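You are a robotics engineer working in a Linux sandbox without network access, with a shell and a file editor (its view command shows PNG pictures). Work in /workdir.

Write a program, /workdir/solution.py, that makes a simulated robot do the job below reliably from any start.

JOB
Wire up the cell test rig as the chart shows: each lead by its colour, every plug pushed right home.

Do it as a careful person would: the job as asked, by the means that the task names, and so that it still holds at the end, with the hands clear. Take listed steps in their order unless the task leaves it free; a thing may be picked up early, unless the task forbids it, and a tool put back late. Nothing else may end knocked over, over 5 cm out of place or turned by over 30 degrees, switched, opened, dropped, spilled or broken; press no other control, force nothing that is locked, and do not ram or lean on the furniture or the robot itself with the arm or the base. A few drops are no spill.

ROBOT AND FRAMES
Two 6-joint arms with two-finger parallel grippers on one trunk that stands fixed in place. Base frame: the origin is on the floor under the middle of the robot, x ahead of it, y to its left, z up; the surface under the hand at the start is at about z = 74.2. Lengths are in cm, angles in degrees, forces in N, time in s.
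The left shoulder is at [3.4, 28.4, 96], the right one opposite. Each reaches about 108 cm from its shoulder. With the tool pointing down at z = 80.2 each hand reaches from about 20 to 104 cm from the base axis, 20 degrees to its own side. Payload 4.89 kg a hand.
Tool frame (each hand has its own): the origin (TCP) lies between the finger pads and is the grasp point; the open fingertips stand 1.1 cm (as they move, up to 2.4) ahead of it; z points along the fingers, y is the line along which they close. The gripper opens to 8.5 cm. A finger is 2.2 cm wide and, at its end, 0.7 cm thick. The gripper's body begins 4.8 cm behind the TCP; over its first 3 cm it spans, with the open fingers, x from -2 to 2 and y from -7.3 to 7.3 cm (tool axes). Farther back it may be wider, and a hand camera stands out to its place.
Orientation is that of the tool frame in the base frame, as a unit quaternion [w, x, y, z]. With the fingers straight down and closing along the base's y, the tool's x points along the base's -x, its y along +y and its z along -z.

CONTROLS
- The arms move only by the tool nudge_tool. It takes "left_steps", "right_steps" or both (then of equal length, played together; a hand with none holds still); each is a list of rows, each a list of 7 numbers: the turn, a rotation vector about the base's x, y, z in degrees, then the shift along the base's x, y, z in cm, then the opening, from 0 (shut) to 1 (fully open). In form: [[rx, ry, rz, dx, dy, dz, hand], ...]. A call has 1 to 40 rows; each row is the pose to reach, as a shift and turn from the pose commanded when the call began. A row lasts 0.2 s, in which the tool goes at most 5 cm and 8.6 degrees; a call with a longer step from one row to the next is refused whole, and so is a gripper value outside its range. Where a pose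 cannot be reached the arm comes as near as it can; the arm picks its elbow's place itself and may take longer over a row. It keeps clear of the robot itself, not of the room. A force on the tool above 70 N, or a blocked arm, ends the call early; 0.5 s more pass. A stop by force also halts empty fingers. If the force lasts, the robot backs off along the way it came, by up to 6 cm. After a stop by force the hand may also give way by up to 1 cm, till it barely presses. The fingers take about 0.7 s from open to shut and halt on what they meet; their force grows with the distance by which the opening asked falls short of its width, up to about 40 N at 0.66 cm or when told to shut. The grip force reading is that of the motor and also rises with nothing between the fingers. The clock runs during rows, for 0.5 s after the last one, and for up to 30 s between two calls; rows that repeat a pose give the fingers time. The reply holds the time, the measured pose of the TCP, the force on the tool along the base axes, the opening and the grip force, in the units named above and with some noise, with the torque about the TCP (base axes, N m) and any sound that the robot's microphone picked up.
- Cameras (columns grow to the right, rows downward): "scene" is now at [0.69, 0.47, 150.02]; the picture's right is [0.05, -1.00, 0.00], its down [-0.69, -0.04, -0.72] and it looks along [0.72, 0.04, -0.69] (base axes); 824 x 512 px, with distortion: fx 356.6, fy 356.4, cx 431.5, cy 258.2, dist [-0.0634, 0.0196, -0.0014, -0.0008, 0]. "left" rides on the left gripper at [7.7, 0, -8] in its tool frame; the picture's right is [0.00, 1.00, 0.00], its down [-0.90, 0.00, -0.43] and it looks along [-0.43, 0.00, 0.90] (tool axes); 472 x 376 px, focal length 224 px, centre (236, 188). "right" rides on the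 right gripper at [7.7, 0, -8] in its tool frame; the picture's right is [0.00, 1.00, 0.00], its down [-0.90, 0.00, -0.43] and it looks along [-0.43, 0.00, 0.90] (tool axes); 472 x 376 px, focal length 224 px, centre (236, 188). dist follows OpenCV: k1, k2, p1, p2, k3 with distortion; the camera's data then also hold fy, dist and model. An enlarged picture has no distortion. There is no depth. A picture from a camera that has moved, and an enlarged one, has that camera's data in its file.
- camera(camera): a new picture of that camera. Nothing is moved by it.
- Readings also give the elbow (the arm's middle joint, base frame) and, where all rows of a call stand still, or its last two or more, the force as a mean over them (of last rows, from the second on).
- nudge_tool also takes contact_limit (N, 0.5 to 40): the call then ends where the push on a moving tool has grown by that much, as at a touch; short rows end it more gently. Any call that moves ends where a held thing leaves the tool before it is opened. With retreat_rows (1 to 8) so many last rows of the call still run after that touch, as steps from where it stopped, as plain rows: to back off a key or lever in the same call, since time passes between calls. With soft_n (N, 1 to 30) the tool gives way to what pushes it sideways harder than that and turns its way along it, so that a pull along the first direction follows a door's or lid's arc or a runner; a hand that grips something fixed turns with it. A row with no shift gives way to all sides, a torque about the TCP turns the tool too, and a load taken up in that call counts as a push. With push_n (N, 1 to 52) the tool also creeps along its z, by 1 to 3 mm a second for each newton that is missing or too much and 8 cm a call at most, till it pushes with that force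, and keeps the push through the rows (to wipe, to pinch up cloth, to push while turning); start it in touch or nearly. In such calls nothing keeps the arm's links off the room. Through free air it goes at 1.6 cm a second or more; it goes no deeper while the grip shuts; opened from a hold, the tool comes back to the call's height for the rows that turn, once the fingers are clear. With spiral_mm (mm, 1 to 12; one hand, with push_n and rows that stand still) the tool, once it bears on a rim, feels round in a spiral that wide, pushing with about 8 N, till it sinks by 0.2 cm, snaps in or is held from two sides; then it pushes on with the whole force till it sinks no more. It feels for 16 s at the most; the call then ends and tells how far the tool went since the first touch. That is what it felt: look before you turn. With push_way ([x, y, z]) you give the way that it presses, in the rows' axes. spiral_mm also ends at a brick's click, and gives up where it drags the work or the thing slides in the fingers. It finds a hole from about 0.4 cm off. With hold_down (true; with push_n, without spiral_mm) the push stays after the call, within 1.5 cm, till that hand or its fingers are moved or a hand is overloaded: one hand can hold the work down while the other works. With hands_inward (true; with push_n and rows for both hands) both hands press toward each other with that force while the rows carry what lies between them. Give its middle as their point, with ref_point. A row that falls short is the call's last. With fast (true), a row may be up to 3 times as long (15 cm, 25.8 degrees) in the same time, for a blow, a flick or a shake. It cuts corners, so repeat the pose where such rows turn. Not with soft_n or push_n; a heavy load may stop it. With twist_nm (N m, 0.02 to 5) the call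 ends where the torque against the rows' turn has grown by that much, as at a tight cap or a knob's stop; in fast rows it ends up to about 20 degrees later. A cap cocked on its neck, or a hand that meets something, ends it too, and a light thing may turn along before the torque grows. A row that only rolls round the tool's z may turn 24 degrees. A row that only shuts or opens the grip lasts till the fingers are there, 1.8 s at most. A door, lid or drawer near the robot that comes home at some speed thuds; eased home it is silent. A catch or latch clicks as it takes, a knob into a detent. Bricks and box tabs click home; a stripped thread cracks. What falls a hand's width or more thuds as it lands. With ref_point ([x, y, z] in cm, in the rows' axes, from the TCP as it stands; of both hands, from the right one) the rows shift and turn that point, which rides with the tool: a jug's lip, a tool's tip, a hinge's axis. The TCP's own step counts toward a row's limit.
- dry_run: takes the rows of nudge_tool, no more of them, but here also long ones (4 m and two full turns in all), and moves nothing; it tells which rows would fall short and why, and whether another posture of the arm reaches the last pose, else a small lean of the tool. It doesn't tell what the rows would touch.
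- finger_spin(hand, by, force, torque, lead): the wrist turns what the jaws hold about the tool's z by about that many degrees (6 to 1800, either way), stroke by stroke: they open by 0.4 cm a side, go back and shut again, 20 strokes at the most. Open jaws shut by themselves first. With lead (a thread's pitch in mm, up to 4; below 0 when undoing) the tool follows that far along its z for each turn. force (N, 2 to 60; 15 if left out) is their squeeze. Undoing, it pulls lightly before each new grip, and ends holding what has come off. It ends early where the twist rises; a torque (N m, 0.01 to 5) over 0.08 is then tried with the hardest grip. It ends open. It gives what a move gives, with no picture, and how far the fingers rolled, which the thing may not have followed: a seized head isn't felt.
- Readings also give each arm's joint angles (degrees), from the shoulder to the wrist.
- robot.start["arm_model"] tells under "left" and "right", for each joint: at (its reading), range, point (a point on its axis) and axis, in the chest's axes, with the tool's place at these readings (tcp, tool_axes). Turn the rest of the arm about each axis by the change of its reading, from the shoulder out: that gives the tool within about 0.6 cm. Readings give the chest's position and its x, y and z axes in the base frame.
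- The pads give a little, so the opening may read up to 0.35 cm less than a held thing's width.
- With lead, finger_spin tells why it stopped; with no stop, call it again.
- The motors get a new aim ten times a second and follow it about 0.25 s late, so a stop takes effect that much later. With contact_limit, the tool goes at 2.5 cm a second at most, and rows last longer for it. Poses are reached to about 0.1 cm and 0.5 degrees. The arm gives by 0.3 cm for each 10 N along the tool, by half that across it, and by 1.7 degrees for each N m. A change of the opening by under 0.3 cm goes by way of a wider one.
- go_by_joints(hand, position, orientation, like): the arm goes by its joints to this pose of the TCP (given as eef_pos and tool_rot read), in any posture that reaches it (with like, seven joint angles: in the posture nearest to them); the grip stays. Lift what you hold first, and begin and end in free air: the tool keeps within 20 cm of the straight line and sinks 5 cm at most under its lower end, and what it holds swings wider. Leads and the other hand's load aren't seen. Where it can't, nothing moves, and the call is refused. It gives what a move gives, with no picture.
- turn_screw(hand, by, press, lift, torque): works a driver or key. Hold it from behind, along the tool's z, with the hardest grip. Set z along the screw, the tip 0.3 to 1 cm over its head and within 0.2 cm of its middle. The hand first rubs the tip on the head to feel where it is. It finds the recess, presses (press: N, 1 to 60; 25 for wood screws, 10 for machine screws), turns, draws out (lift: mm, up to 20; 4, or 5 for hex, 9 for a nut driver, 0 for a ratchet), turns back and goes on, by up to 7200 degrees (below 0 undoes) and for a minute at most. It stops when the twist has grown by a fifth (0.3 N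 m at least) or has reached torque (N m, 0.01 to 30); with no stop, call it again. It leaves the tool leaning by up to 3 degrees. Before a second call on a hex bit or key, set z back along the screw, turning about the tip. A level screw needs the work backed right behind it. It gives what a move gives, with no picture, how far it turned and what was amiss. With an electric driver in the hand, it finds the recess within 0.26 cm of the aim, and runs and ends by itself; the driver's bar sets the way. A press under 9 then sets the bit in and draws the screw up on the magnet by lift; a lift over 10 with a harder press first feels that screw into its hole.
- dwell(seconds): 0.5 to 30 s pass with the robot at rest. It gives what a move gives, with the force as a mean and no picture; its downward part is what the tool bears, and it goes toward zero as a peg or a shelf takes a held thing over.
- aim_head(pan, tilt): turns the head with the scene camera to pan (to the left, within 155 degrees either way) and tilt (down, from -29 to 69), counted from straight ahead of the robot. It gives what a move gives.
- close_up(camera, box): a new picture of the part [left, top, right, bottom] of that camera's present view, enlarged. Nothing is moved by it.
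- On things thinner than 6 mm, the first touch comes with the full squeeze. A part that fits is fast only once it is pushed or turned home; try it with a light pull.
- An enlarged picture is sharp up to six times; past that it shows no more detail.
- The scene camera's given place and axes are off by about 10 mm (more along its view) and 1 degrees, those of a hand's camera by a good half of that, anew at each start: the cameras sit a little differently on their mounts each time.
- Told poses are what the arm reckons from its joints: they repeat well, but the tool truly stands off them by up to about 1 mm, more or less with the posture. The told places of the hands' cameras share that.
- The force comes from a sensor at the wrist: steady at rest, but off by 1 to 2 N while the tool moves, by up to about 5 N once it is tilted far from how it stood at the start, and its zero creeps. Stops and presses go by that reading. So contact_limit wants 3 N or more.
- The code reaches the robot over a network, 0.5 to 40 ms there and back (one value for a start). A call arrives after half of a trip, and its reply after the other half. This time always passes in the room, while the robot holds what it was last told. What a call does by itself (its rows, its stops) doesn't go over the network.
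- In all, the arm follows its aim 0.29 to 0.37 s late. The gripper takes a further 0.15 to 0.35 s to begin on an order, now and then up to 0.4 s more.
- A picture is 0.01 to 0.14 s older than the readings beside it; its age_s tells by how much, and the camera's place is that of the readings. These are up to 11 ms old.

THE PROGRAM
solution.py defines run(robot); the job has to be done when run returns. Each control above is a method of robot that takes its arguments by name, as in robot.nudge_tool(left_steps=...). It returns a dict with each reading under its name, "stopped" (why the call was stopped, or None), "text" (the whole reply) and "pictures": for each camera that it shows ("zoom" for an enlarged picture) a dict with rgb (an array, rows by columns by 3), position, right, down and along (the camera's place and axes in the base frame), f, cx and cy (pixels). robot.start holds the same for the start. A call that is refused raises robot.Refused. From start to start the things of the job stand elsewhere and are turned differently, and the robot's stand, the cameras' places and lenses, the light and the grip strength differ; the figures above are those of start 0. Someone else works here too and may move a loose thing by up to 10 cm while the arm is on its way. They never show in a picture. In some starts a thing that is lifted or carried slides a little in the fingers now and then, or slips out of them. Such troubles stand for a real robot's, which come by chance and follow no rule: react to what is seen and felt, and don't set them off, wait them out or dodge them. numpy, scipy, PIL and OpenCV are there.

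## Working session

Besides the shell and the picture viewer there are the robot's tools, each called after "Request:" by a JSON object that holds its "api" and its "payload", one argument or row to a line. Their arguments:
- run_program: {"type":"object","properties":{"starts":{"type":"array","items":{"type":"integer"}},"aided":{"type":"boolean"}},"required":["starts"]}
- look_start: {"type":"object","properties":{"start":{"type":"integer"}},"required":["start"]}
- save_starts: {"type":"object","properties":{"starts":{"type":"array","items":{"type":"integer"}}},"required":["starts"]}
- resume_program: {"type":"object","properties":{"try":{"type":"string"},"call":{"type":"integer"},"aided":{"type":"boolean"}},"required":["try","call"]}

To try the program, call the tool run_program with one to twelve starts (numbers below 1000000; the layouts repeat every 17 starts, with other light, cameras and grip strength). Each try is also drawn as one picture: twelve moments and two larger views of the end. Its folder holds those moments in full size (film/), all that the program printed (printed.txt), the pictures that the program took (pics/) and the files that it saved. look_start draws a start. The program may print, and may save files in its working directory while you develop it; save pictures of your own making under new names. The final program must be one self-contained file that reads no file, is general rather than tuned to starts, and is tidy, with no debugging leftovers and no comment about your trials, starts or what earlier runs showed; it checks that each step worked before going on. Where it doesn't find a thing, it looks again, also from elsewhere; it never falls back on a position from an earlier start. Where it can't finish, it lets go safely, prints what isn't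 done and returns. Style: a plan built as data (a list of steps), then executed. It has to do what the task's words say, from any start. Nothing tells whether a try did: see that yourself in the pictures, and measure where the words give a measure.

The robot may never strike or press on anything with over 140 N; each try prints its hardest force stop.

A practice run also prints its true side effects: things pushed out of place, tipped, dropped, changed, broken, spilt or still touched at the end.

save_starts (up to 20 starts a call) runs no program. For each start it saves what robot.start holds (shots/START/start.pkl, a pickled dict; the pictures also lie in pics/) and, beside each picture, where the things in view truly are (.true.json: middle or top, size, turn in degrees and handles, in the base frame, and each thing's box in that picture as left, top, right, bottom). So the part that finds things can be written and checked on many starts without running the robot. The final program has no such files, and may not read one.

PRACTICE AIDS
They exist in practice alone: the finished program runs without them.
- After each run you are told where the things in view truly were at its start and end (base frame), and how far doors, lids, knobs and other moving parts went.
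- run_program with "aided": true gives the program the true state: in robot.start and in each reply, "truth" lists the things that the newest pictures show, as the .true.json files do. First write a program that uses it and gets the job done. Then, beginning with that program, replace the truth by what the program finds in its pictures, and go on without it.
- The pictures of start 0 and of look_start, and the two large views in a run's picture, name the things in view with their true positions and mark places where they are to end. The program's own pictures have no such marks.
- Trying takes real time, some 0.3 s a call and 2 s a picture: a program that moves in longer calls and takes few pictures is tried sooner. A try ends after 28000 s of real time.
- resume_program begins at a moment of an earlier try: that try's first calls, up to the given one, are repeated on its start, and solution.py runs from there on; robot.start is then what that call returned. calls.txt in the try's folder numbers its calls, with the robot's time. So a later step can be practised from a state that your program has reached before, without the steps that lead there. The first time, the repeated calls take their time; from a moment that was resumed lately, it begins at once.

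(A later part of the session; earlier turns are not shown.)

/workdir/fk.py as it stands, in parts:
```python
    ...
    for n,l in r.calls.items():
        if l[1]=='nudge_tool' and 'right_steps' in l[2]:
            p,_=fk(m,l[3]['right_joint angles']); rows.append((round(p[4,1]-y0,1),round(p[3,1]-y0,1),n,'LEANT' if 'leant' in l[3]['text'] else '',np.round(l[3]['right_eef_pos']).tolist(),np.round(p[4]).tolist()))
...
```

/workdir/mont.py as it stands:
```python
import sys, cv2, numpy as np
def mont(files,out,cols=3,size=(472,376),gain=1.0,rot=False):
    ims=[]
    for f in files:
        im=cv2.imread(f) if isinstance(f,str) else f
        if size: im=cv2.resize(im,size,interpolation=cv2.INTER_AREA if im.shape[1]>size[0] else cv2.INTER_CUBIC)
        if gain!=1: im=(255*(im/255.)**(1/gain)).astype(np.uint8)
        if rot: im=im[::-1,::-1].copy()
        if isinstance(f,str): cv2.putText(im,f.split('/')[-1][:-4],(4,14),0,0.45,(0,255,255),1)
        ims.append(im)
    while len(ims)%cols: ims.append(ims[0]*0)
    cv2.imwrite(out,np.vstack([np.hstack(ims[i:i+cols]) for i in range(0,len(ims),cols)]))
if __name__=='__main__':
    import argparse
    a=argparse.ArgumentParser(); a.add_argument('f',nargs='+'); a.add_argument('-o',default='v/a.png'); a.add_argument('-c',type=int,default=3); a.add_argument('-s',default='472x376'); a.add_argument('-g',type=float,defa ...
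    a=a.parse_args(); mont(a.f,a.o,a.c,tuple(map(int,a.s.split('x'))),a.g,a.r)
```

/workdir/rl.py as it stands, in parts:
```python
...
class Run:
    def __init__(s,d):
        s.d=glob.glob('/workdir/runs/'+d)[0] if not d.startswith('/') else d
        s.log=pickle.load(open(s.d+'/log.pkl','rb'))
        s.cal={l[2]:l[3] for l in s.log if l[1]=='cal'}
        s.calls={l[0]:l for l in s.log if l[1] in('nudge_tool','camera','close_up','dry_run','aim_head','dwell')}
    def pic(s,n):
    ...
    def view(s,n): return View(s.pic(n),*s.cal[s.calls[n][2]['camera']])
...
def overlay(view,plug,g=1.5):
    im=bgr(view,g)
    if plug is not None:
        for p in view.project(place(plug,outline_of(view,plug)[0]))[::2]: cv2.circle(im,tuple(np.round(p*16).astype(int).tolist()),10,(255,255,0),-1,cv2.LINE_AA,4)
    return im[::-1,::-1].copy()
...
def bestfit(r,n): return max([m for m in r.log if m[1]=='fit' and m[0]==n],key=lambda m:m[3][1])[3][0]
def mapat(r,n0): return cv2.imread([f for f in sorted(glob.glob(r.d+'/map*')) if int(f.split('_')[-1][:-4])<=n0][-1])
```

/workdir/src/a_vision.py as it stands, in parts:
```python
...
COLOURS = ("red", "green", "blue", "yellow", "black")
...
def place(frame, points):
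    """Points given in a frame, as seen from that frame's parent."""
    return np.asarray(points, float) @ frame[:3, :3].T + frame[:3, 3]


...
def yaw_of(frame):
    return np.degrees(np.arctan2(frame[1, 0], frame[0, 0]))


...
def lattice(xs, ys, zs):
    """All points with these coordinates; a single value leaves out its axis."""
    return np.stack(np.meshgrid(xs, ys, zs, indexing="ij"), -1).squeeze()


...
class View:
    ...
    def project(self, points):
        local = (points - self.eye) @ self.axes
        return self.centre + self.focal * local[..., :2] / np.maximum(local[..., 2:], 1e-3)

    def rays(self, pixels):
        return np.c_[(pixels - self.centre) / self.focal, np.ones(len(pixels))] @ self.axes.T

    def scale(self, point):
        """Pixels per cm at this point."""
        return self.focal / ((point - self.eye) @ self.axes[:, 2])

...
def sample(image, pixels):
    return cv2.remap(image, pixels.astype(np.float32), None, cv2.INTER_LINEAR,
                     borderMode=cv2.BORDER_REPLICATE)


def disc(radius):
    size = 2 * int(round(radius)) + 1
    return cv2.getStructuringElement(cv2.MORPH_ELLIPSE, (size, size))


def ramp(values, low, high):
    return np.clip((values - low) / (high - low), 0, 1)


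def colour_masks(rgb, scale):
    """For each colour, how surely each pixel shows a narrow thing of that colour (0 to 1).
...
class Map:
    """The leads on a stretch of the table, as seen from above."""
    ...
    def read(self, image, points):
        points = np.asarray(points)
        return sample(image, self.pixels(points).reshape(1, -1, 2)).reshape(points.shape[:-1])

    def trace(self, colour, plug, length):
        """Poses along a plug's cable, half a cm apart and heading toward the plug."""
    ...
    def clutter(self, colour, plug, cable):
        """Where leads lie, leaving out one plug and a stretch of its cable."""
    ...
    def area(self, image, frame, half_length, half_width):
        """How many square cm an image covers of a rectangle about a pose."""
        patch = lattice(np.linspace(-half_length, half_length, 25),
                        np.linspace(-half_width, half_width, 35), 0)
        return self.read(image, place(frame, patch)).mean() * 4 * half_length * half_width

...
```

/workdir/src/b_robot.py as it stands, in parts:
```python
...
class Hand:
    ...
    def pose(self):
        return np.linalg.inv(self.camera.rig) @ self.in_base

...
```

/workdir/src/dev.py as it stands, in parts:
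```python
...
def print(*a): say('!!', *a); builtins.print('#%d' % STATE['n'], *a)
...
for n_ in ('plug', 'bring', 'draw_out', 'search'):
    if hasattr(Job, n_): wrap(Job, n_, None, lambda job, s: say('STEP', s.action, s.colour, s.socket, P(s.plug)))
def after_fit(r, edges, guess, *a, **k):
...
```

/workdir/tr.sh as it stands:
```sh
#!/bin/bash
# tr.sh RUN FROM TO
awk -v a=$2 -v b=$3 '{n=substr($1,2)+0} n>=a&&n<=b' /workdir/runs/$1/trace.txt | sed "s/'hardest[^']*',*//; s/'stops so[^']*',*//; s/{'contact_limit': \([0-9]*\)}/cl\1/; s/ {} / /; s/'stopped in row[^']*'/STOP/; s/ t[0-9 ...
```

Request:
{"api": "run_program", "payload": {
  "starts": [38,37,42,46,50,41],
  "aided": true
}}

```text
start 38: the program ran to its end; ended at 801 s after 460 calls; force stops 0; side effects: none; picture: runs/015_start38/film.png
truly, at the start (base frame, cm): yellow lead middle [82.4, 35.3, 74.5]; yellow plug middle [92.4, 40.9, 74.8], turned -80.0 degrees; yellow plug middle [93.7, 33.4, 74.8], turned -80.0 degrees; green lead middle [73.1, 15.6, 74.5]; green plug middle [82.3, 22.2, 74.8], turned -72.0 degrees; green plug middle [84.6, 15.0, 74.8], turned -72.0 degrees; black lead middle [66.8, -2.0, 74.5]; black plug middle [74.9, 11.4, 74.8], turned -68.0 degrees; black plug middle [81.9, -6.1, 74.8], turned -68.0 degrees; red lead middle [71.7, -15.0, 74.6]; red plug middle [82.6, -11.9, 74.8], turned -92.0 degrees; red plug middle [82.3, -19.4, 74.8], turned -93.0 degrees; blue lead middle [68.6, -33.4, 74.5]; blue plug middle [78.5, -27.7, 74.8], turned -80.0 degrees; blue plug middle [79.9, -35.2, 74.8], turned -80.0 degrees
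truly, at the end (base frame, cm): yellow lead middle [79.4, -7.9, 76.9]; yellow plug middle [87.6, -16.0, 78.7], turned 33.0 degrees; yellow plug middle [87.6, -9.0, 78.7], turned 90.0 degrees; green lead middle [77.1, 17.7, 76.7]; green plug middle [87.7, 21.0, 78.7], turned -90.0 degrees; green plug middle [87.7, 14.0, 78.7], turned -90.0 degrees; black lead middle [76.5, -7.2, 76.3]; black plug middle [87.6, 6.0, 78.7], turned -90.0 degrees; black plug middle [87.6, -20.0, 78.7], turned -90.0 degrees; red lead middle [78.5, -4.0, 76.9]; red plug middle [87.6, 2.0, 78.7], turned -90.0 degrees; red plug middle [87.6, -5.0, 78.7], turned 91.0 degrees; blue lead middle [85.3, 19.2, 83.0]; blue plug middle [87.6, 25.0, 78.7], turned -90.0 degrees; blue plug middle [87.6, 10.0, 78.7], turned -90.0 degrees
#84 plug, black lead: another lead lies too close to the plug
#318 plug, red lead: no hand can get at the plug
#364 plug, green lead: no hand can get at the plug
#460 All ten plugs are home.

start 37: the program ran to its end; ended at 773 s after 445 calls; force stops 0; side effects: none; picture: runs/015_start37/film.png
truly, at the start (base frame, cm): yellow lead middle [61.3, 20.1, 74.4]; yellow plug middle [72.6, 22.0, 74.8], turned -100.0 degrees; yellow plug middle [71.3, 14.5, 74.8], turned -100.0 degrees; green lead middle [61.8, 7.6, 74.5]; green plug middle [73.4, 10.2, 74.8], turned -96.0 degrees; green plug middle [71.7, 2.4, 74.9], turned -96.0 degrees; black lead middle [69.7, -2.6, 74.4]; black plug middle [82.0, 7.2, 74.8], turned -89.0 degrees; black plug middle [82.5, -11.6, 74.8], turned -88.0 degrees; red lead middle [59.9, -13.6, 74.4]; red plug middle [70.5, -9.4, 74.9], turned -88.0 degrees; red plug middle [70.8, -17.0, 74.8], turned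 -88.0 degrees; blue lead middle [64.3, -26.0, 74.5]; blue plug middle [75.4, -23.4, 74.8], turned -96.0 degrees; blue plug middle [74.6, -31.0, 74.8], turned -96.0 degrees
truly, at the end (base frame, cm): yellow lead middle [77.1, -17.6, 76.5]; yellow plug middle [87.6, -14.0, 78.7], turned -90.0 degrees; yellow plug middle [87.6, -21.0, 78.7], turned -90.0 degrees; green lead middle [77.1, 12.5, 76.6]; green plug middle [87.6, 16.0, 78.7], turned -90.0 degrees; green plug middle [87.6, 9.0, 78.6], turned -89.0 degrees; black lead middle [76.3, -11.5, 75.9]; black plug middle [87.6, 1.0, 78.7], turned -90.0 degrees; black plug middle [87.6, -25.0, 78.7], turned -90.0 degrees; red lead middle [76.6, 2.9, 76.3]; red plug middle [87.6, -3.0, 78.7], turned -90.0 degrees; red plug middle [71.3, -7.5, 74.8], turned 173.0 degrees; blue lead middle [84.4, 11.0, 76.4]; blue plug middle [87.6, 5.0, 78.7], turned -90.0 degrees; blue plug middle [87.6, 20.0, 78.7], turned -90.0 degrees
#250 plug, blue lead: the fingers are 0.4 cm apart, so they do not hold it properly
#270 plug, blue lead: the fingers are 0.4 cm apart, so they do not hold it properly
#291 plug, blue lead: the fingers are 0.35 cm apart, so they do not hold it properly
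#375 plug, red lead: the fingers are 0.0 cm apart, so they do not hold it properly
Traceback (most recent call last):
  File "solution.py", line 1499, in run
    try: real_run(Proxy(robot))
         ~~~~~~~~^^^^^^^^^^^^^^
  File "solution.py", line 1415, in run
    stage()
    ~~~~~^^
  File "solution.py", line 1400, in work
    self.execute(plan)
    ~~~~~~~~~~~~^^^^^^
  File "solution.py", line 1384, in execute
    getattr(self, step.action)(step)
    ~~~~~~~~~~~~~~~~~~~~~~~~~~^^^^^^
  File "solution.py", line 1459, in g
    r = f(*a, **k)
  File "solution.py", line 1303, in search
    self.uncover(hand, step._replace(plug=plug), near)
    ~~~~~~~~~~~~^^^^^^^^^^^^^^^^^^^^^^^^^^^^^^^^^^^^^^
  File "solution.py", line 1313, in uncover
    self.draw_out(step, near)
    ~~~~~~~~~~~~~^^^^^^^^^^^^
  File "solution.py", line 1458, in g
    if before: before(*a, **k)
               ~~~~~~^^^^^^^^^
TypeError: <lambda>() takes 2 positional arguments but 3 were given

start 42: the program ran to its end; ended at 841 s after 491 calls; force stops 0; side effects: none; picture: runs/015_start42/film.png
truly, at the start (base frame, cm): yellow lead middle [58.3, 40.2, 74.4]; yellow plug middle [69.6, 38.6, 74.8], turned -117.0 degrees; yellow plug middle [66.1, 31.8, 74.8], turned -117.0 degrees; green lead middle [57.1, 14.8, 74.5]; green plug middle [64.7, 23.4, 74.8], turned -61.0 degrees; green plug middle [68.4, 16.7, 74.8], turned -61.0 degrees; black lead middle [58.9, -7.1, 74.4]; black plug middle [71.0, 2.9, 74.8], turned -87.0 degrees; black plug middle [71.9, -15.8, 74.8], turned -87.0 degrees; red lead middle [51.3, -7.9, 74.6]; red plug middle [62.4, -4.9, 74.8], turned -95.0 degrees; red plug middle [61.8, -12.7, 74.8], turned -94.0 degrees; blue lead middle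 [69.9, -35.9, 74.4]; blue plug middle [80.7, -31.9, 74.8], turned -89.0 degrees; blue plug middle [80.8, -39.5, 74.6], turned -89.0 degrees; pencil middle [93.3, -48.9, 82.9], turned -29.0 degrees
truly, at the end (base frame, cm): yellow lead middle [67.1, -12.4, 76.6]; yellow plug middle [77.6, -9.0, 78.7], turned -90.0 degrees; yellow plug middle [77.6, -16.0, 78.7], turned -90.0 degrees; green lead middle [67.1, 16.9, 76.5]; green plug middle [77.6, 21.0, 78.6], turned -90.0 degrees; green plug middle [77.7, 14.0, 78.7], turned -90.0 degrees; black lead middle [66.3, -6.9, 76.0]; black plug middle [77.7, 6.0, 78.7], turned -90.0 degrees; black plug middle [77.6, -20.0, 78.7], turned -90.0 degrees; red lead middle [67.1, -1.4, 76.6]; red plug middle [77.6, 2.0, 78.7], turned -90.0 degrees; red plug middle [77.6, -5.0, 78.7], turned -90.0 degrees; blue lead middle [67.5, 17.4, 76.6]; blue plug middle [77.7, 25.0, 78.7], turned -90.0 degrees; blue plug middle [77.6, 10.0, 78.7], turned -90.0 degrees
#179 plug, yellow lead: the plug has slid too far in the fingers
#283 plug, blue lead: the plug has slid too far in the fingers
#357 plug, red lead: another lead lies too close to the plug
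#491 All ten plugs are home.

start 46: the program ran to its end; ended at 637 s after 353 calls; force stops 1, the hardest at 79 N; side effects: none; picture: runs/015_start46/film.png
truly, at the start (base frame, cm): yellow lead middle [83.4, 36.2, 74.5]; yellow plug middle [94.2, 40.1, 74.8], turned -90.0 degrees; yellow plug middle [94.3, 32.5, 74.8], turned -90.0 degrees; green lead middle [64.2, 11.2, 74.4]; green plug middle [75.1, 14.9, 74.8], turned -91.0 degrees; green plug middle [75.0, 7.2, 74.8], turned -91.0 degrees; black lead middle [66.1, 7.6, 74.5]; black plug middle [82.8, 11.0, 74.8], turned -120.0 degrees; black plug middle [73.4, -5.3, 74.8], turned -120.0 degrees; red lead middle [68.5, -12.3, 74.5]; red plug middle [79.9, -11.4, 74.8], turned -105.0 degrees; red plug middle [78.0, -18.7, 74.8], turned -105.0 degrees; blue lead middle [70.5, -34.9, 74.5]; blue plug middle [79.7, -28.0, 74.8], turned -72.0 degrees; blue plug middle [82.0, -35.2, 74.8], turned -72.0 degrees
truly, at the end (base frame, cm): yellow lead middle [80.7, -7.2, 76.8]; yellow plug middle [87.6, -16.0, 78.7], turned -84.0 degrees; yellow plug middle [87.6, -9.0, 78.7], turned 90.0 degrees; green lead middle [64.3, 8.8, 74.5]; green plug middle [74.7, 14.8, 74.8], turned -71.0 degrees; green plug middle [75.1, 7.2, 74.8], turned -83.0 degrees; black lead middle [68.6, -19.2, 76.0]; black plug middle [49.0, -30.0, 74.6], turned 105.0 degrees; black plug middle [87.5, -20.0, 78.7], turned -90.0 degrees; red lead middle [73.6, -0.1, 75.2]; red plug middle [87.6, 2.0, 78.7], turned -90.0 degrees; red plug middle [77.4, -5.0, 75.5], turned -85.0 degrees; blue lead middle [77.4, 17.4, 76.9]; blue plug middle [87.6, 25.0, 78.7], turned -90.0 degrees; blue plug middle [87.6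, 10.0, 78.7], turned -90.0 degrees
#351 plug, red lead: no plug is home in socket 7
#352 Cannot go on: stopped in row 6 (right hand): the force on the tool passed its limit at 79 N (the readings are from after the stop); the commanded pose is now the measured one
#353 Not done, or not confirmed: the red plug in socket 6 from the left, the red plug in socket 7 from the left, the green plug in socket 2 from the left, the green plug in socket 3 from the left, the blue plug in socket 1 from the left, the blue plug in socket 4 from the left, the yellow plug in socket 8 from the left, the yellow plug in socket 9 from the left, the black plug in socket 5 from the left, the black plug in socket 10 from the left.

start 50: the program ran to its end; ended at 1081 s after 652 calls; force stops 0; side effects: none; picture: runs/015_start50/film.png
truly, at the start (base frame, cm): yellow lead middle [66.3, 28.2, 74.5]; yellow plug middle [73.7, 37.0, 74.8], turned -59.0 degrees; yellow plug middle [77.6, 30.5, 74.8], turned -59.0 degrees; green lead middle [62.8, 17.4, 74.5]; green plug middle [74.1, 19.4, 74.8], turned -99.0 degrees; green plug middle [72.9, 11.9, 74.8], turned -99.0 degrees; black lead middle [55.4, -6.8, 74.4]; black plug middle [65.5, 5.2, 74.8], turned -73.0 degrees; black plug middle [69.9, -13.1, 74.8], turned -80.0 degrees; red lead middle [62.4, -20.0, 74.5]; red plug middle [73.4, -16.8, 74.8], turned -90.0 degrees; red plug middle [73.0, -24.4, 74.8], turned -94.0 degrees; blue lead middle [66.8, -37.0, 74.5]; blue plug middle [78.0, -34.5, 74.8], turned -97.0 degrees; blue plug middle [77.1, -42.1, 74.8], turned -97.0 degrees
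truly, at the end (base frame, cm): yellow lead middle [68.3, -14.0, 77.0]; yellow plug middle [77.6, -21.0, 78.7], turned -57.0 degrees; yellow plug middle [77.6, -14.0, 78.7], turned 90.0 degrees; green lead middle [67.1, 12.9, 76.7]; green plug middle [77.6, 16.0, 78.7], turned -90.0 degrees; green plug middle [77.6, 9.0, 78.7], turned -90.0 degrees; black lead middle [68.9, -9.5, 76.7]; black plug middle [77.6, 1.0, 78.6], turned -90.0 degrees; black plug middle [77.6, -25.0, 78.7], turned -90.0 degrees; red lead middle [72.5, -8.5, 77.3]; red plug middle [77.6, -10.0, 78.7], turned -91.0 degrees; red plug middle [77.6, -3.0, 78.7], turned -90.0 degrees; blue lead middle [67.6, 11.8, 77.1]; blue plug middle [77.6, 5.0, 78.7], turned 90.0 degrees; blue plug middle [77.7, 20.0, 78.7], turned 160.0 degrees
#280 plug, red lead: no hand can get at the plug
#298 plug, red lead: no hand can get at the plug
#300 draw_out, red lead: no hand can get at the cable
#302 plug, red lead: no hand can get at the plug
#304 draw_out, red lead: no hand can get at the cable
#306 plug, red lead: no hand can get at the plug
#362 plug, red lead: no plug is home in socket 7
#372 plug, red lead: another lead lies too close to the plug
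#409 plug, red lead: a cable has snagged
#430 plug, red lead: the fingers are 0.36 cm apart, so they do not hold it properly
#470 plug, red lead: another lead lies too close to the plug
#556 plug, green lead: another lead lies too close to the plug
#652 All ten plugs are home.

start 41: the program ran to its end; ended at 732 s after 437 calls; force stops 0; side effects: none; picture: runs/015_start41/film.png
truly, at the start (base frame, cm): yellow lead middle [53.4, 22.1, 74.5]; yellow plug middle [63.7, 27.0, 74.8], turned -84.0 degrees; yellow plug middle [64.5, 19.5, 74.8], turned -84.0 degrees; green lead middle [51.7, 1.9, 74.5]; green plug middle [62.8, 5.0, 74.8], turned -94.0 degrees; green plug middle [62.3, -2.6, 74.8], turned -94.0 degrees; black lead middle [56.3, -9.2, 74.5]; black plug middle [68.2, 1.0, 74.8], turned -86.0 degrees; black plug middle [69.5, -17.7, 74.8], turned -86.0 degrees; red lead middle [48.1, -23.7, 74.4]; red plug middle [56.2, -15.6, 74.8], turned -64.0 degrees; red plug middle [59.5, -22.5, 74.8], turned -65.0 degrees; blue lead middle [58.5, -33.8, 74.5]; blue plug middle [69.9, -35.2, 74.8], turned -116.0 degrees; blue plug middle [66.5, -42.0, 74.8], turned -116.0 degrees; pencil middle [88.3, -58.9, 82.9], turned -29.0 degrees
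truly, at the end (base frame, cm): yellow lead middle [62.1, -22.6, 76.6]; yellow plug middle [72.6, -19.0, 78.7], turned -90.0 degrees; yellow plug middle [72.6, -26.0, 78.7], turned -90.0 degrees; green lead middle [62.1, 7.5, 76.6]; green plug middle [72.7, 11.0, 78.7], turned -90.0 degrees; green plug middle [72.6, 4.0, 78.7], turned -90.0 degrees; black lead middle [61.3, -17.0, 76.0]; black plug middle [72.6, -4.0, 78.7], turned -90.0 degrees; black plug middle [72.6, -30.0, 78.7], turned -90.0 degrees; red lead middle [62.1, -11.1, 76.7]; red plug middle [72.6, -8.0, 78.7], turned -90.0 degrees; red plug middle [72.6, -15.0, 78.7], turned -90.0 degrees; blue lead middle [62.7, 6.7, 76.8]; blue plug middle [72.6, 0.0, 78.7], turned 90.0 degrees; blue plug middle [72.6, 15.0, 78.7], turned 90.0 degrees
#264 plug, red lead: another lead lies too close to the plug
#324 plug, red lead: it slipped out of the fingers
#437 All ten plugs are home.
```

```bash
cd /workdir && export OMP_NUM_THREADS=1 && sed -i "s/lambda job, s: say('STEP'/lambda job, s, *a: say('STEP'/" src/dev.py; ./tr.sh 015_start46 322 353 150 | grep -v "table fit" ; echo; ./tr.sh 015_start50 340 364 150 | grep -v "table fit"; python3 - <<'EOF'
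from rl import *
ims=[]
for d,a,b in (('015_start46',325,352),('015_start50',338,363)):
    r=Run(d); k=[]
    for n,l in r.calls.items():
        if a<n<b and l[1] in('camera','close_up') and l[2]['camera']!='scene':
            im=overlay(r.view(n),None); cv2.putText(im,str(n),(5,25),0,0.8,(255,255,255),2); k.append(im)
    ims+=[mapat(r,a)[100:440,450:880].copy(),k[0],k[2],k[-1]]
mont(ims,'/tmp/a.png',4,(440,350))
EOF
```

```text
#323 gap red 6 0.25 [0.67, 0.57, 0.67, 0.66, 0.52, 0.52] err [ 0.01 -0.02  0.09]
#325 r cl5 [86.07, -5.02, 80.74] F [0.3, 0.5, 0.1] w 2.49 
#326 r [86.06, -5.02, 80.75] F [-0.4, 0.2, 0.1] w 1.43 
#327 r [86.1, -5.0, 80.79] F [-15.2, -1.7, 2.4] w 1.43 
#328 r [86.15, -4.93, 80.82] F [-23.3, -1.4, 4.1] w 1.32 
#329 r [86.11, -4.94, 80.78] F [-7.7, 1.3, 1.2] w 1.32 
#330 r [86.11, -4.94, 80.79] F [0.0, 0.2, -0.4] w 2.55 
#333 gap red 6 0.23 [0.72, 0.84] err [ 0.03 -0.02  0.09]
#335 r cl5 [86.05, -4.96, 80.73] F [-0.1, 0.6, 0.2] w 2.55 
#336 r [86.04, -4.96, 80.74] F [-0.3, 0.9, 0.5] w 1.32 
#337 r [86.08, -4.93, 80.78] F [-15.9, -1.1, 2.1] w 1.32 
#338 r [86.14, -4.92, 80.77] F [-22.6, -2.7, 2.6] w 1.32 
#339 r [86.11, -4.93, 80.72] F [-7.7, -0.7, -0.2] w 1.32 
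#340 r [86.1, -4.93, 80.73] F [-0.7, 0.3, 0.1] w 2.55 
#343 gap red 6 0.28 [0.88] err [-0.01 -0.02  0.09]
#345 r cl5 [86.0, -5.0, 80.78] F [-0.2, 0.5, -0.1] w 2.55 
#346 r [86.0, -4.98, 80.8] F [-0.4, 1.9, 0.6] w 1.28 
#347 r cl23 [83.02, -5.0, 80.8] F [0.0, 0.3, -0.8] w 1.28 
#348 r cl9 [76.0, -4.99, 80.79] F [-0.2, 0.3, -0.3] w 1.28 
#349 r cl5 [76.06, -5.07, 77.19] F [-0.8, -1.6, 2.9] w 1.28 
#350 r [76.02, -5.11, 77.27] F [-0.2, 0.6, -0.5] w 2.55 
#351 r cl6 [75.98, -5.01, 84.46] F [-0.7, 0.5, -0.9] w 2.55 
#351 !! plug, red lead: no plug is home in socket 7
#352 r [71.09, -9.41, 92.92] F [4.6, 0.8, -5.9] w 2.49 ['heard: pop',  STOP]
#352 !! Cannot go on: stopped in row 6 (right hand): the force on the tool passed its limit at 79 N (the readings are from after the stop); the comman
#353 r [36.18, -33.58, 117.05] F [0.1, 0.6, -0.5] w 2.49 []
#353 !! Not done, or not confirmed: the red plug in socket 6 from the left, the red plug in socket 7 from the left, the green plug in socket 2 from th
#353 cpu 33

#340 r [76.09, -9.97, 80.76] F [-6.9, -0.1, 0.0] w 1.44 
#341 r [76.07, -9.97, 80.76] F [0.1, 1.0, -0.5] w 2.52 
#344 gap red 6 0.3 [0.65, 0.68, 0.7, 0.72, 0.74, 0.71] err [-0.01  0.01  0.12]
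#346 r cl5 [75.96, -10.0, 80.75] F [0.5, 0.7, 0.1] w 2.52 
#347 r [75.96, -10.0, 80.76] F [0.0, 1.0, -0.5] w 1.44 
#348 r [76.0, -9.99, 80.8] F [-16.1, -1.4, 2.3] w 1.44 
#349 r [76.08, -9.97, 80.8] F [-20.9, -1.5, 2.5] w 1.44 
#350 r [76.06, -9.98, 80.76] F [-6.9, -0.3, -0.3] w 1.44 
#351 r [76.03, -9.98, 80.77] F [-0.2, 1.1, -0.7] w 2.52 
#354 gap red 6 0.33 [0.67, 0.65, 0.71, 0.71, 0.49, 0.5] err [-0.04  0.01  0.12]
#356 r cl5 [75.98, -9.99, 80.82] F [0.0, 0.9, -0.2] w 2.52 
#357 r [75.98, -9.98, 80.83] F [0.1, 1.3, 0.2] w 1.44 
#358 r cl23 [72.95, -10.0, 80.81] F [-0.2, 0.9, -0.4] w 1.44 
#359 r cl9 [66.08, -10.01, 80.83] F [0.7, 0.7, -1.2] w 1.44 
#360 r cl5 [66.05, -10.07, 77.46] F [0.5, 0.8, 2.0] w 1.44 [STOP]
#361 r [66.05, -10.06, 77.41] F [0.4, 1.0, 1.1] w 2.52 
#362 r cl6 [66.11, -10.06, 84.75] F [0.3, 1.3, -0.9] w 2.52 
#362 !! plug, red lead: no plug is home in socket 7Traceback (most recent call last):
  File "<stdin>", line 8, in <module>
IndexError: list index out of range
```

View /tmp/a.png

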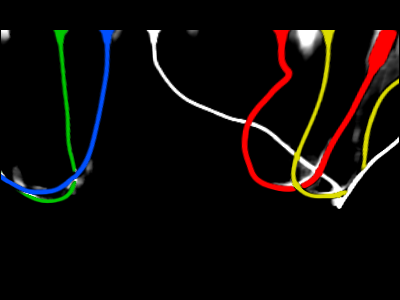

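```bash
cd /workdir && export OMP_NUM_THREADS=1 && python3 - <<'EOF'
from rl import *
ims=[]
for d,a,b in (('015_start46',298,352),('015_start50',310,363)):
    r=Run(d); k=[]
    for n,l in r.calls.items():
        if a<n<b and l[1] in('camera','close_up') and l[2]['camera']!='scene':
            im=overlay(r.view(n),None); cv2.putText(im,str(n),(5,25),0,0.8,(255,255,255),2); k.append(im)
    ims+=[mapat(r,a+8)[100:440,450:880].copy(),k[0],k[2],k[-1]]
mont(ims,'/tmp/a.png',4,(440,350))
r=Run('015_start46'); print(r.calls[352][3]['text'][:400]); print(np.array(r.calls[352][2]['right_steps'])[:7])
EOF
ls runs/015_start46/film
```

```text
time_s: 633.9
left_eef_pos: [36.47, 34.08, 116.73]
left_tool_rot: [-0.004, 0.003, 1.0, -0.003]
left_force: [3.4, 0.7, -1.2]
left_moment: [-0.06, 0.37, -0.01]
left_width: 2.49
left_grip_force: 0.1
left_joint angles: [-10.9, -28.5, 0.0, 107.1, 78.3, 89.7, -11.1]
left_elbow: [-13.8, 37.49, 133.32]
right_eef_pos: [71.09, -9.41, 92.92]
right_tool_rot: [0.084, 0.017, 0.996, -0.002]
right_force: [4.6, 0.
[[  0.    -0.    -0.     0.     0.     3.41   0.29]
 [  0.    -0.     0.     0.     0.     6.83   0.29]
 [  0.02   0.92   0.01  -3.08  -2.23   8.81   0.29]
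 [  0.04   1.84   0.02  -6.15  -4.46  10.78   0.29]
 [  0.05   2.75   0.03  -9.23  -6.69  12.76   0.29]
 [  0.07   3.67   0.04 -12.3   -8.92  14.74   0.29]
 [  0.09   4.59   0.05 -15.38 -11.15  16.72   0.29]]
00_0s.png
01_19s.png
02_45s.png
03_83s.png
04_110s.png
05_138s.png
06_187s.png
07_243s.png
08_310s.png
09_423s.png
10_524s.png
11_637s.png
```

View /tmp/a.png

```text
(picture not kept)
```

```bash
cd /workdir && export OMP_NUM_THREADS=1 && cat > t14.py <<'EOF'
from rl import *
import re
for d in sorted(glob.glob('/workdir/runs/'+sys.argv[1])):
    r=Run(d); T=open(d+'/trace.txt').read().split('\n')
    col=None
    for i,t in enumerate(T):
        if ' STEP ' in t: col=t.split()[4]
        if 'landing' in t:
            n=int(t.split()[0][1:]); f=[m for m in r.log if m[1]=='fit' and m[0]==n]
            plug=bestfit(r,n); rest=pose([*plug[:2,3],.6],yaw_of(plug)); x,y=plug[:2,3]
            near=Map([r.view(f[0][2][0][0])],(x-10,x+10),(y-10,y+10))
            cl=near.clutter(col,rest,near.trace(col,rest,4))
            a=near.area(cl,rest,1.5,.6); b=near.area(cl,rest@pose([.3,0,0]),2.5,1.0)
            nxt=[u for u in T[i:] if '!!' in u or ' STEP ' in u][0]
            if b>.08 or '!! plug' in nxt: print(d[-11:],n,col,t.split('landing')[1],'body %.2f lane %.2f z %.2f'%(a,b,plug[2,3]),nxt.split(':')[-1][:40] if '!!' in nxt else '')
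EOF
python3 t14.py '014*' > /tmp/o1 & python3 t14.py '015*' > /tmp/o2; wait; cat /tmp/o1 /tmp/o2
```

```text
014_start37 195 yellow  [-0.45  2.5   0.  ] body 0.00 lane 0.00 z 0.49  it slipped out of the fingers
014_start37 243 yellow  [0.7 2.  0. ] body 0.00 lane 0.45 z 0.86 
014_start37 304 green  [0.7 2.  0. ] body 0.00 lane 0.80 z 0.77  a cable has snagged
014_start37 329 green  [-4.2  1.3  0. ] body 0.00 lane 1.75 z 1.01 
014_start41 373 blue  [0.7 2.  0. ] body 0.00 lane 0.02 z 0.61  it slipped out of the fingers
014_start41 393 blue  [2.8 2.  0. ] body 0.00 lane 0.45 z 0.58 #442 t734 !! All ten plugs are home.
014_start46 115 black  [3.5 1.3 0. ] body 0.20 lane 1.29 z 0.58 
015_start37 165 yellow  [0. 2. 0.] body 0.00 lane 0.49 z 0.63 
015_start37 242 blue  [4.5 0.2 0. ] body 0.00 lane 1.22 z 0.65  the fingers are 0.4 cm apart, so they d
015_start37 262 blue  [4.2 1.3 0. ] body 0.00 lane 0.85 z 0.88  the fingers are 0.4 cm apart, so they d
015_start37 282 blue  [4.2 1.3 0. ] body 0.01 lane 0.70 z 0.86  the fingers are 0.35 cm apart, so they 
015_start37 365 red  [-2.1  2.   0. ] body 0.66 lane 1.25 z 0.46  the fingers are 0.0 cm apart, so they d
015_start38 84 black  [-4.2   1.3   0.49] body 0.00 lane 0.91 z 0.61  another lead lies too close to the plug
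015_start38 389 green  [-0.45  2.5   0.  ] body 0.47 lane 0.82 z 0.58 
015_start41 133 yellow  [-0.45  2.5   0.  ] body 0.00 lane 0.30 z 0.35 
015_start41 234 blue  [0.   2.   0.03] body 0.00 lane 0.54 z 0.65 
015_start41 264 red  [2.8  2.   0.51] body 0.60 lane 1.32 z 0.67  another lead lies too close to the plug
015_start41 319 red  [-0.45  2.5   0.  ] body 0.00 lane 0.00 z 0.62  it slipped out of the fingers
015_start41 336 red  [-3.5  1.3  0. ] body 0.00 lane 0.96 z 1.05 
015_start42 166 yellow  [-0.45  2.5   0.  ] body 0.00 lane 0.09 z 0.75  the plug has slid too far in the finger
015_start42 270 blue  [0.7 2.  0. ] body 0.00 lane 0.28 z 0.76  the plug has slid too far in the finger
015_start42 357 red  [2.1  2.   0.96] body 0.00 lane 0.55 z 0.66  another lead lies too close to the plug
015_start46 165 yellow  [0.   2.   0.02] body 0.00 lane 0.46 z 0.64 
015_start46 304 red  [-0.45  2.5   0.22] body 0.00 lane 0.02 z 0.69  no plug is home in socket 7
015_start50 315 red  [-0.45  2.5   0.12] body 0.09 lane 0.14 z 0.53  no plug is home in socket 7
015_start50 372 red  [-4.2   1.3   1.19] body 0.58 lane 2.49 z 1.52  another lead lies too close to the plug
015_start50 399 red  [1.4 2.  0.8] body 0.31 lane 1.60 z 0.82  a cable has snagged
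015_start50 423 red  [4.5  0.2  0.09] body 0.01 lane 1.47 z 1.17  the fingers are 0.36 cm apart, so they 
015_start50 470 red  [4.5  0.2  0.57] body 0.00 lane 0.66 z 0.70  another lead lies too close to the plug
015_start50 497 red  [-0.45  2.5   0.2 ] body 0.00 lane 0.77 z 0.72 
015_start50 556 green  [-0.45  2.5   1.  ] body 1.15 lane 1.95 z 0.56  another lead lies too close to the plug
```

```bash
cd /workdir && export OMP_NUM_THREADS=1 && cat > t15.py <<'EOF'
from rl import *
def feats(v,scale):
    logs=np.log(cv2.GaussianBlur(v.rgb.astype(np.float32),(0,0),.8)+6)
    tint=np.median((logs-logs.mean(2,keepdims=True))[::4,::4],axis=(0,1))
    L=-(logs-tint).max(2).astype(np.float32)
    wide=cv2.morphologyEx(L,cv2.MORPH_TOPHAT,np.ones((2*int(1.5*scale)+1,)*2,np.uint8))
    return cv2.morphologyEx(wide,cv2.MORPH_OPEN,disc(.1*scale))
for d in sorted(glob.glob('/workdir/runs/'+sys.argv[1])):
    r=Run(d); T=open(d+'/trace.txt').read().split('\n')
    S=[l for l in r.log if l[1]=='survey']; sh=[];bl=[]
    for i,t in enumerate(T):
        if ' STEP ' in t: col=t.split()[4]
        if 'landing' in t:
            n=int(t.split()[0][1:]); f=[m for m in r.log if m[1]=='fit' and m[0]==n]
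            plug=bestfit(r,n); rest=pose([*plug[:2,3],.6],yaw_of(plug)); x,y=plug[:2,3]
            v=r.view(f[0][2][0][0]); sc=v.scale(plug[:3,3]); F=feats(v,sc); M=colour_masks(v.rgb,sc)
            if col=='black': bl.append(np.median(sample(F,v.project(place(rest,lattice(np.arange(-4.5,-3,.1),np.arange(-.6,.6,.05),0)))).max(1)))
            else:
                c=cv2.dilate(np.max([M[k] for k in COLOURS[:4]],0),disc(2))
                sh.append(np.percentile(sample(F*(1-c),v.project(place(rest,lattice(np.arange(-4.5,3,.1),np.arange(-2,2,.05),0)))),99))
    print(d[-11:],'shadow',np.sort(sh).round(1),'black',np.array(bl))
EOF
python3 t15.py '014*' > /tmp/o1 & python3 t15.py '010*' > /tmp/o2; wait; cat /tmp/o1 /tmp/o2
```

```text
014_start35 shadow [0.4 0.4 0.5 0.5 0.5 0.5 0.6 0.6 0.7 0.7] black [0.91 0.9 ]
014_start37 shadow [0.5 0.5 0.6 0.6 0.6 0.7 0.7 0.8 1.  1.  1.1 1.2] black [0.96 0.91]
014_start38 shadow [0.5 0.6 0.6 0.7 0.7 0.7 0.8 0.8 0.9] black [0.98 0.99]
014_start41 shadow [0.4 0.4 0.4 0.5 0.5 0.5 0.6 0.6 1.1 1.1 1.2] black [0.83 0.89]
014_start42 shadow [0.4 0.5 0.5 0.6 0.6 0.7 0.7 0.8 0.9 1. ] black [0.95 0.88]
014_start45 shadow [0.4 0.5 0.5 0.5 0.6 0.6 0.6 0.8 0.8 0.9] black [0.93 0.92]
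014_start46 shadow [0.3 0.4 0.5 0.5 0.5 0.6 0.6 0.7 0.7 0.8] black [0.95 0.91]
014_start50 shadow [0.5 0.6 0.6 0.6 0.7 0.7 0.8 0.8 0.9 0.9] black [0.98 1.  ]
/010_start0 shadow [0.5 0.5 0.6 0.6 0.6 0.6 0.6 0.7 0.8 1. ] black [0.98 0.95]
/010_start1 shadow [0.4 0.5 0.5 0.6 0.6 0.6 0.6 0.6 0.7 0.9] black [0.92 0.96]
010_start10 shadow [0.4 0.5 0.7 0.7 0.7 0.7 0.8 0.8 0.9 1.  1.1] black [0.92 0.97]
010_start13 shadow [0.4 0.4 0.4 0.5 0.6 0.6 0.7 0.7 0.7 0.8] black [0.98 0.96 0.95]
010_start14 shadow [0.5 0.6 0.6 0.8 0.8 0.8 0.9 0.9 0.9 1.2] black [0.99 1.01]
010_start15 shadow [0.3 0.4 0.4 0.5 0.5 0.5 0.5 0.5 0.6 0.7 1.1 1.1] black [0.86 0.86]
010_start16 shadow [0.4 0.5 0.5 0.5 0.6 0.7 0.7 0.8 1.1 1.2 1.3] black [0.97]
/010_start2 shadow [0.5 0.5 0.5 0.5 0.6 0.6 0.6 0.6 0.6 0.7] black [0.96 0.99]
/010_start5 shadow [0.5 0.5 0.6 0.6 0.7 0.7 0.8 0.8 0.8 0.9] black [1.02 1.03]
/010_start6 shadow [0.5 0.5 0.5 0.5 0.6 0.6 0.6 0.7 0.7 1. ] black [0.9  0.84]
/010_start9 shadow [0.4 0.4 0.4 0.5 0.5 0.5 0.6 0.6 0.7 0.9 1.4] black [0.86 0.94]
```

```bash
cd /workdir && export OMP_NUM_THREADS=1 && cat > t16.py <<'EOF'
from rl import *
def variants(rgb,scale):
    logs=np.log(cv2.GaussianBlur(rgb.astype(np.float32),(0,0),.8)+6)
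    tint=np.median((logs-logs.mean(2,keepdims=True))[::4,::4],axis=(0,1))
    L=-(logs-tint).max(2).astype(np.float32)
    dark=cv2.morphologyEx(L,cv2.MORPH_TOPHAT,np.ones((2*int(1.5*scale)+1,)*2,np.uint8))
    M=colour_masks(rgb,scale); col=np.max([M[k] for k in COLOURS[:4]],0)
    deep=ramp(dark,.6,.8)*(1-col)
    seeds=deep*(1-cv2.dilate(col,disc(.45*scale)))
    A=np.minimum(deep,cv2.dilate(seeds,disc(.8*scale)))
    sharp=ramp(dark-cv2.erode(dark,disc(3)),.4,.5)*(1-cv2.dilate(col,disc(5)))
    B=np.minimum(deep,cv2.dilate(sharp,disc(.3*scale)))
    return M['cable']*(1-col),A,B
ims=[]
for d,n in [('015_start46',302),('015_start50',313),('015_start37',240),('014_start37',302),('014_start38',55),('014_start50',55),('010_start14',55),('010_start10',55)]:
    r=Run(d); n=min((k for k,l in r.calls.items() if l[1]=='close_up' and l[2]['camera']!='scene'),key=lambda k:abs(k-n)); v=r.view(n)
    c=v.eye+v.rays(v.centre[None])[0]*(0.6-v.eye[2])/v.rays(v.centre[None])[0,2]; sc=v.scale(c)
    ims.append(overlay(v,None)); ims+=[(m[::-1,::-1,None]*[255,255,255]).astype(np.uint8) for m in variants(v.rgb,sc)]
mont(ims,'/tmp/a.png',8,(220,230))
EOF
python3 t16.py
```

```text
(no output)
```

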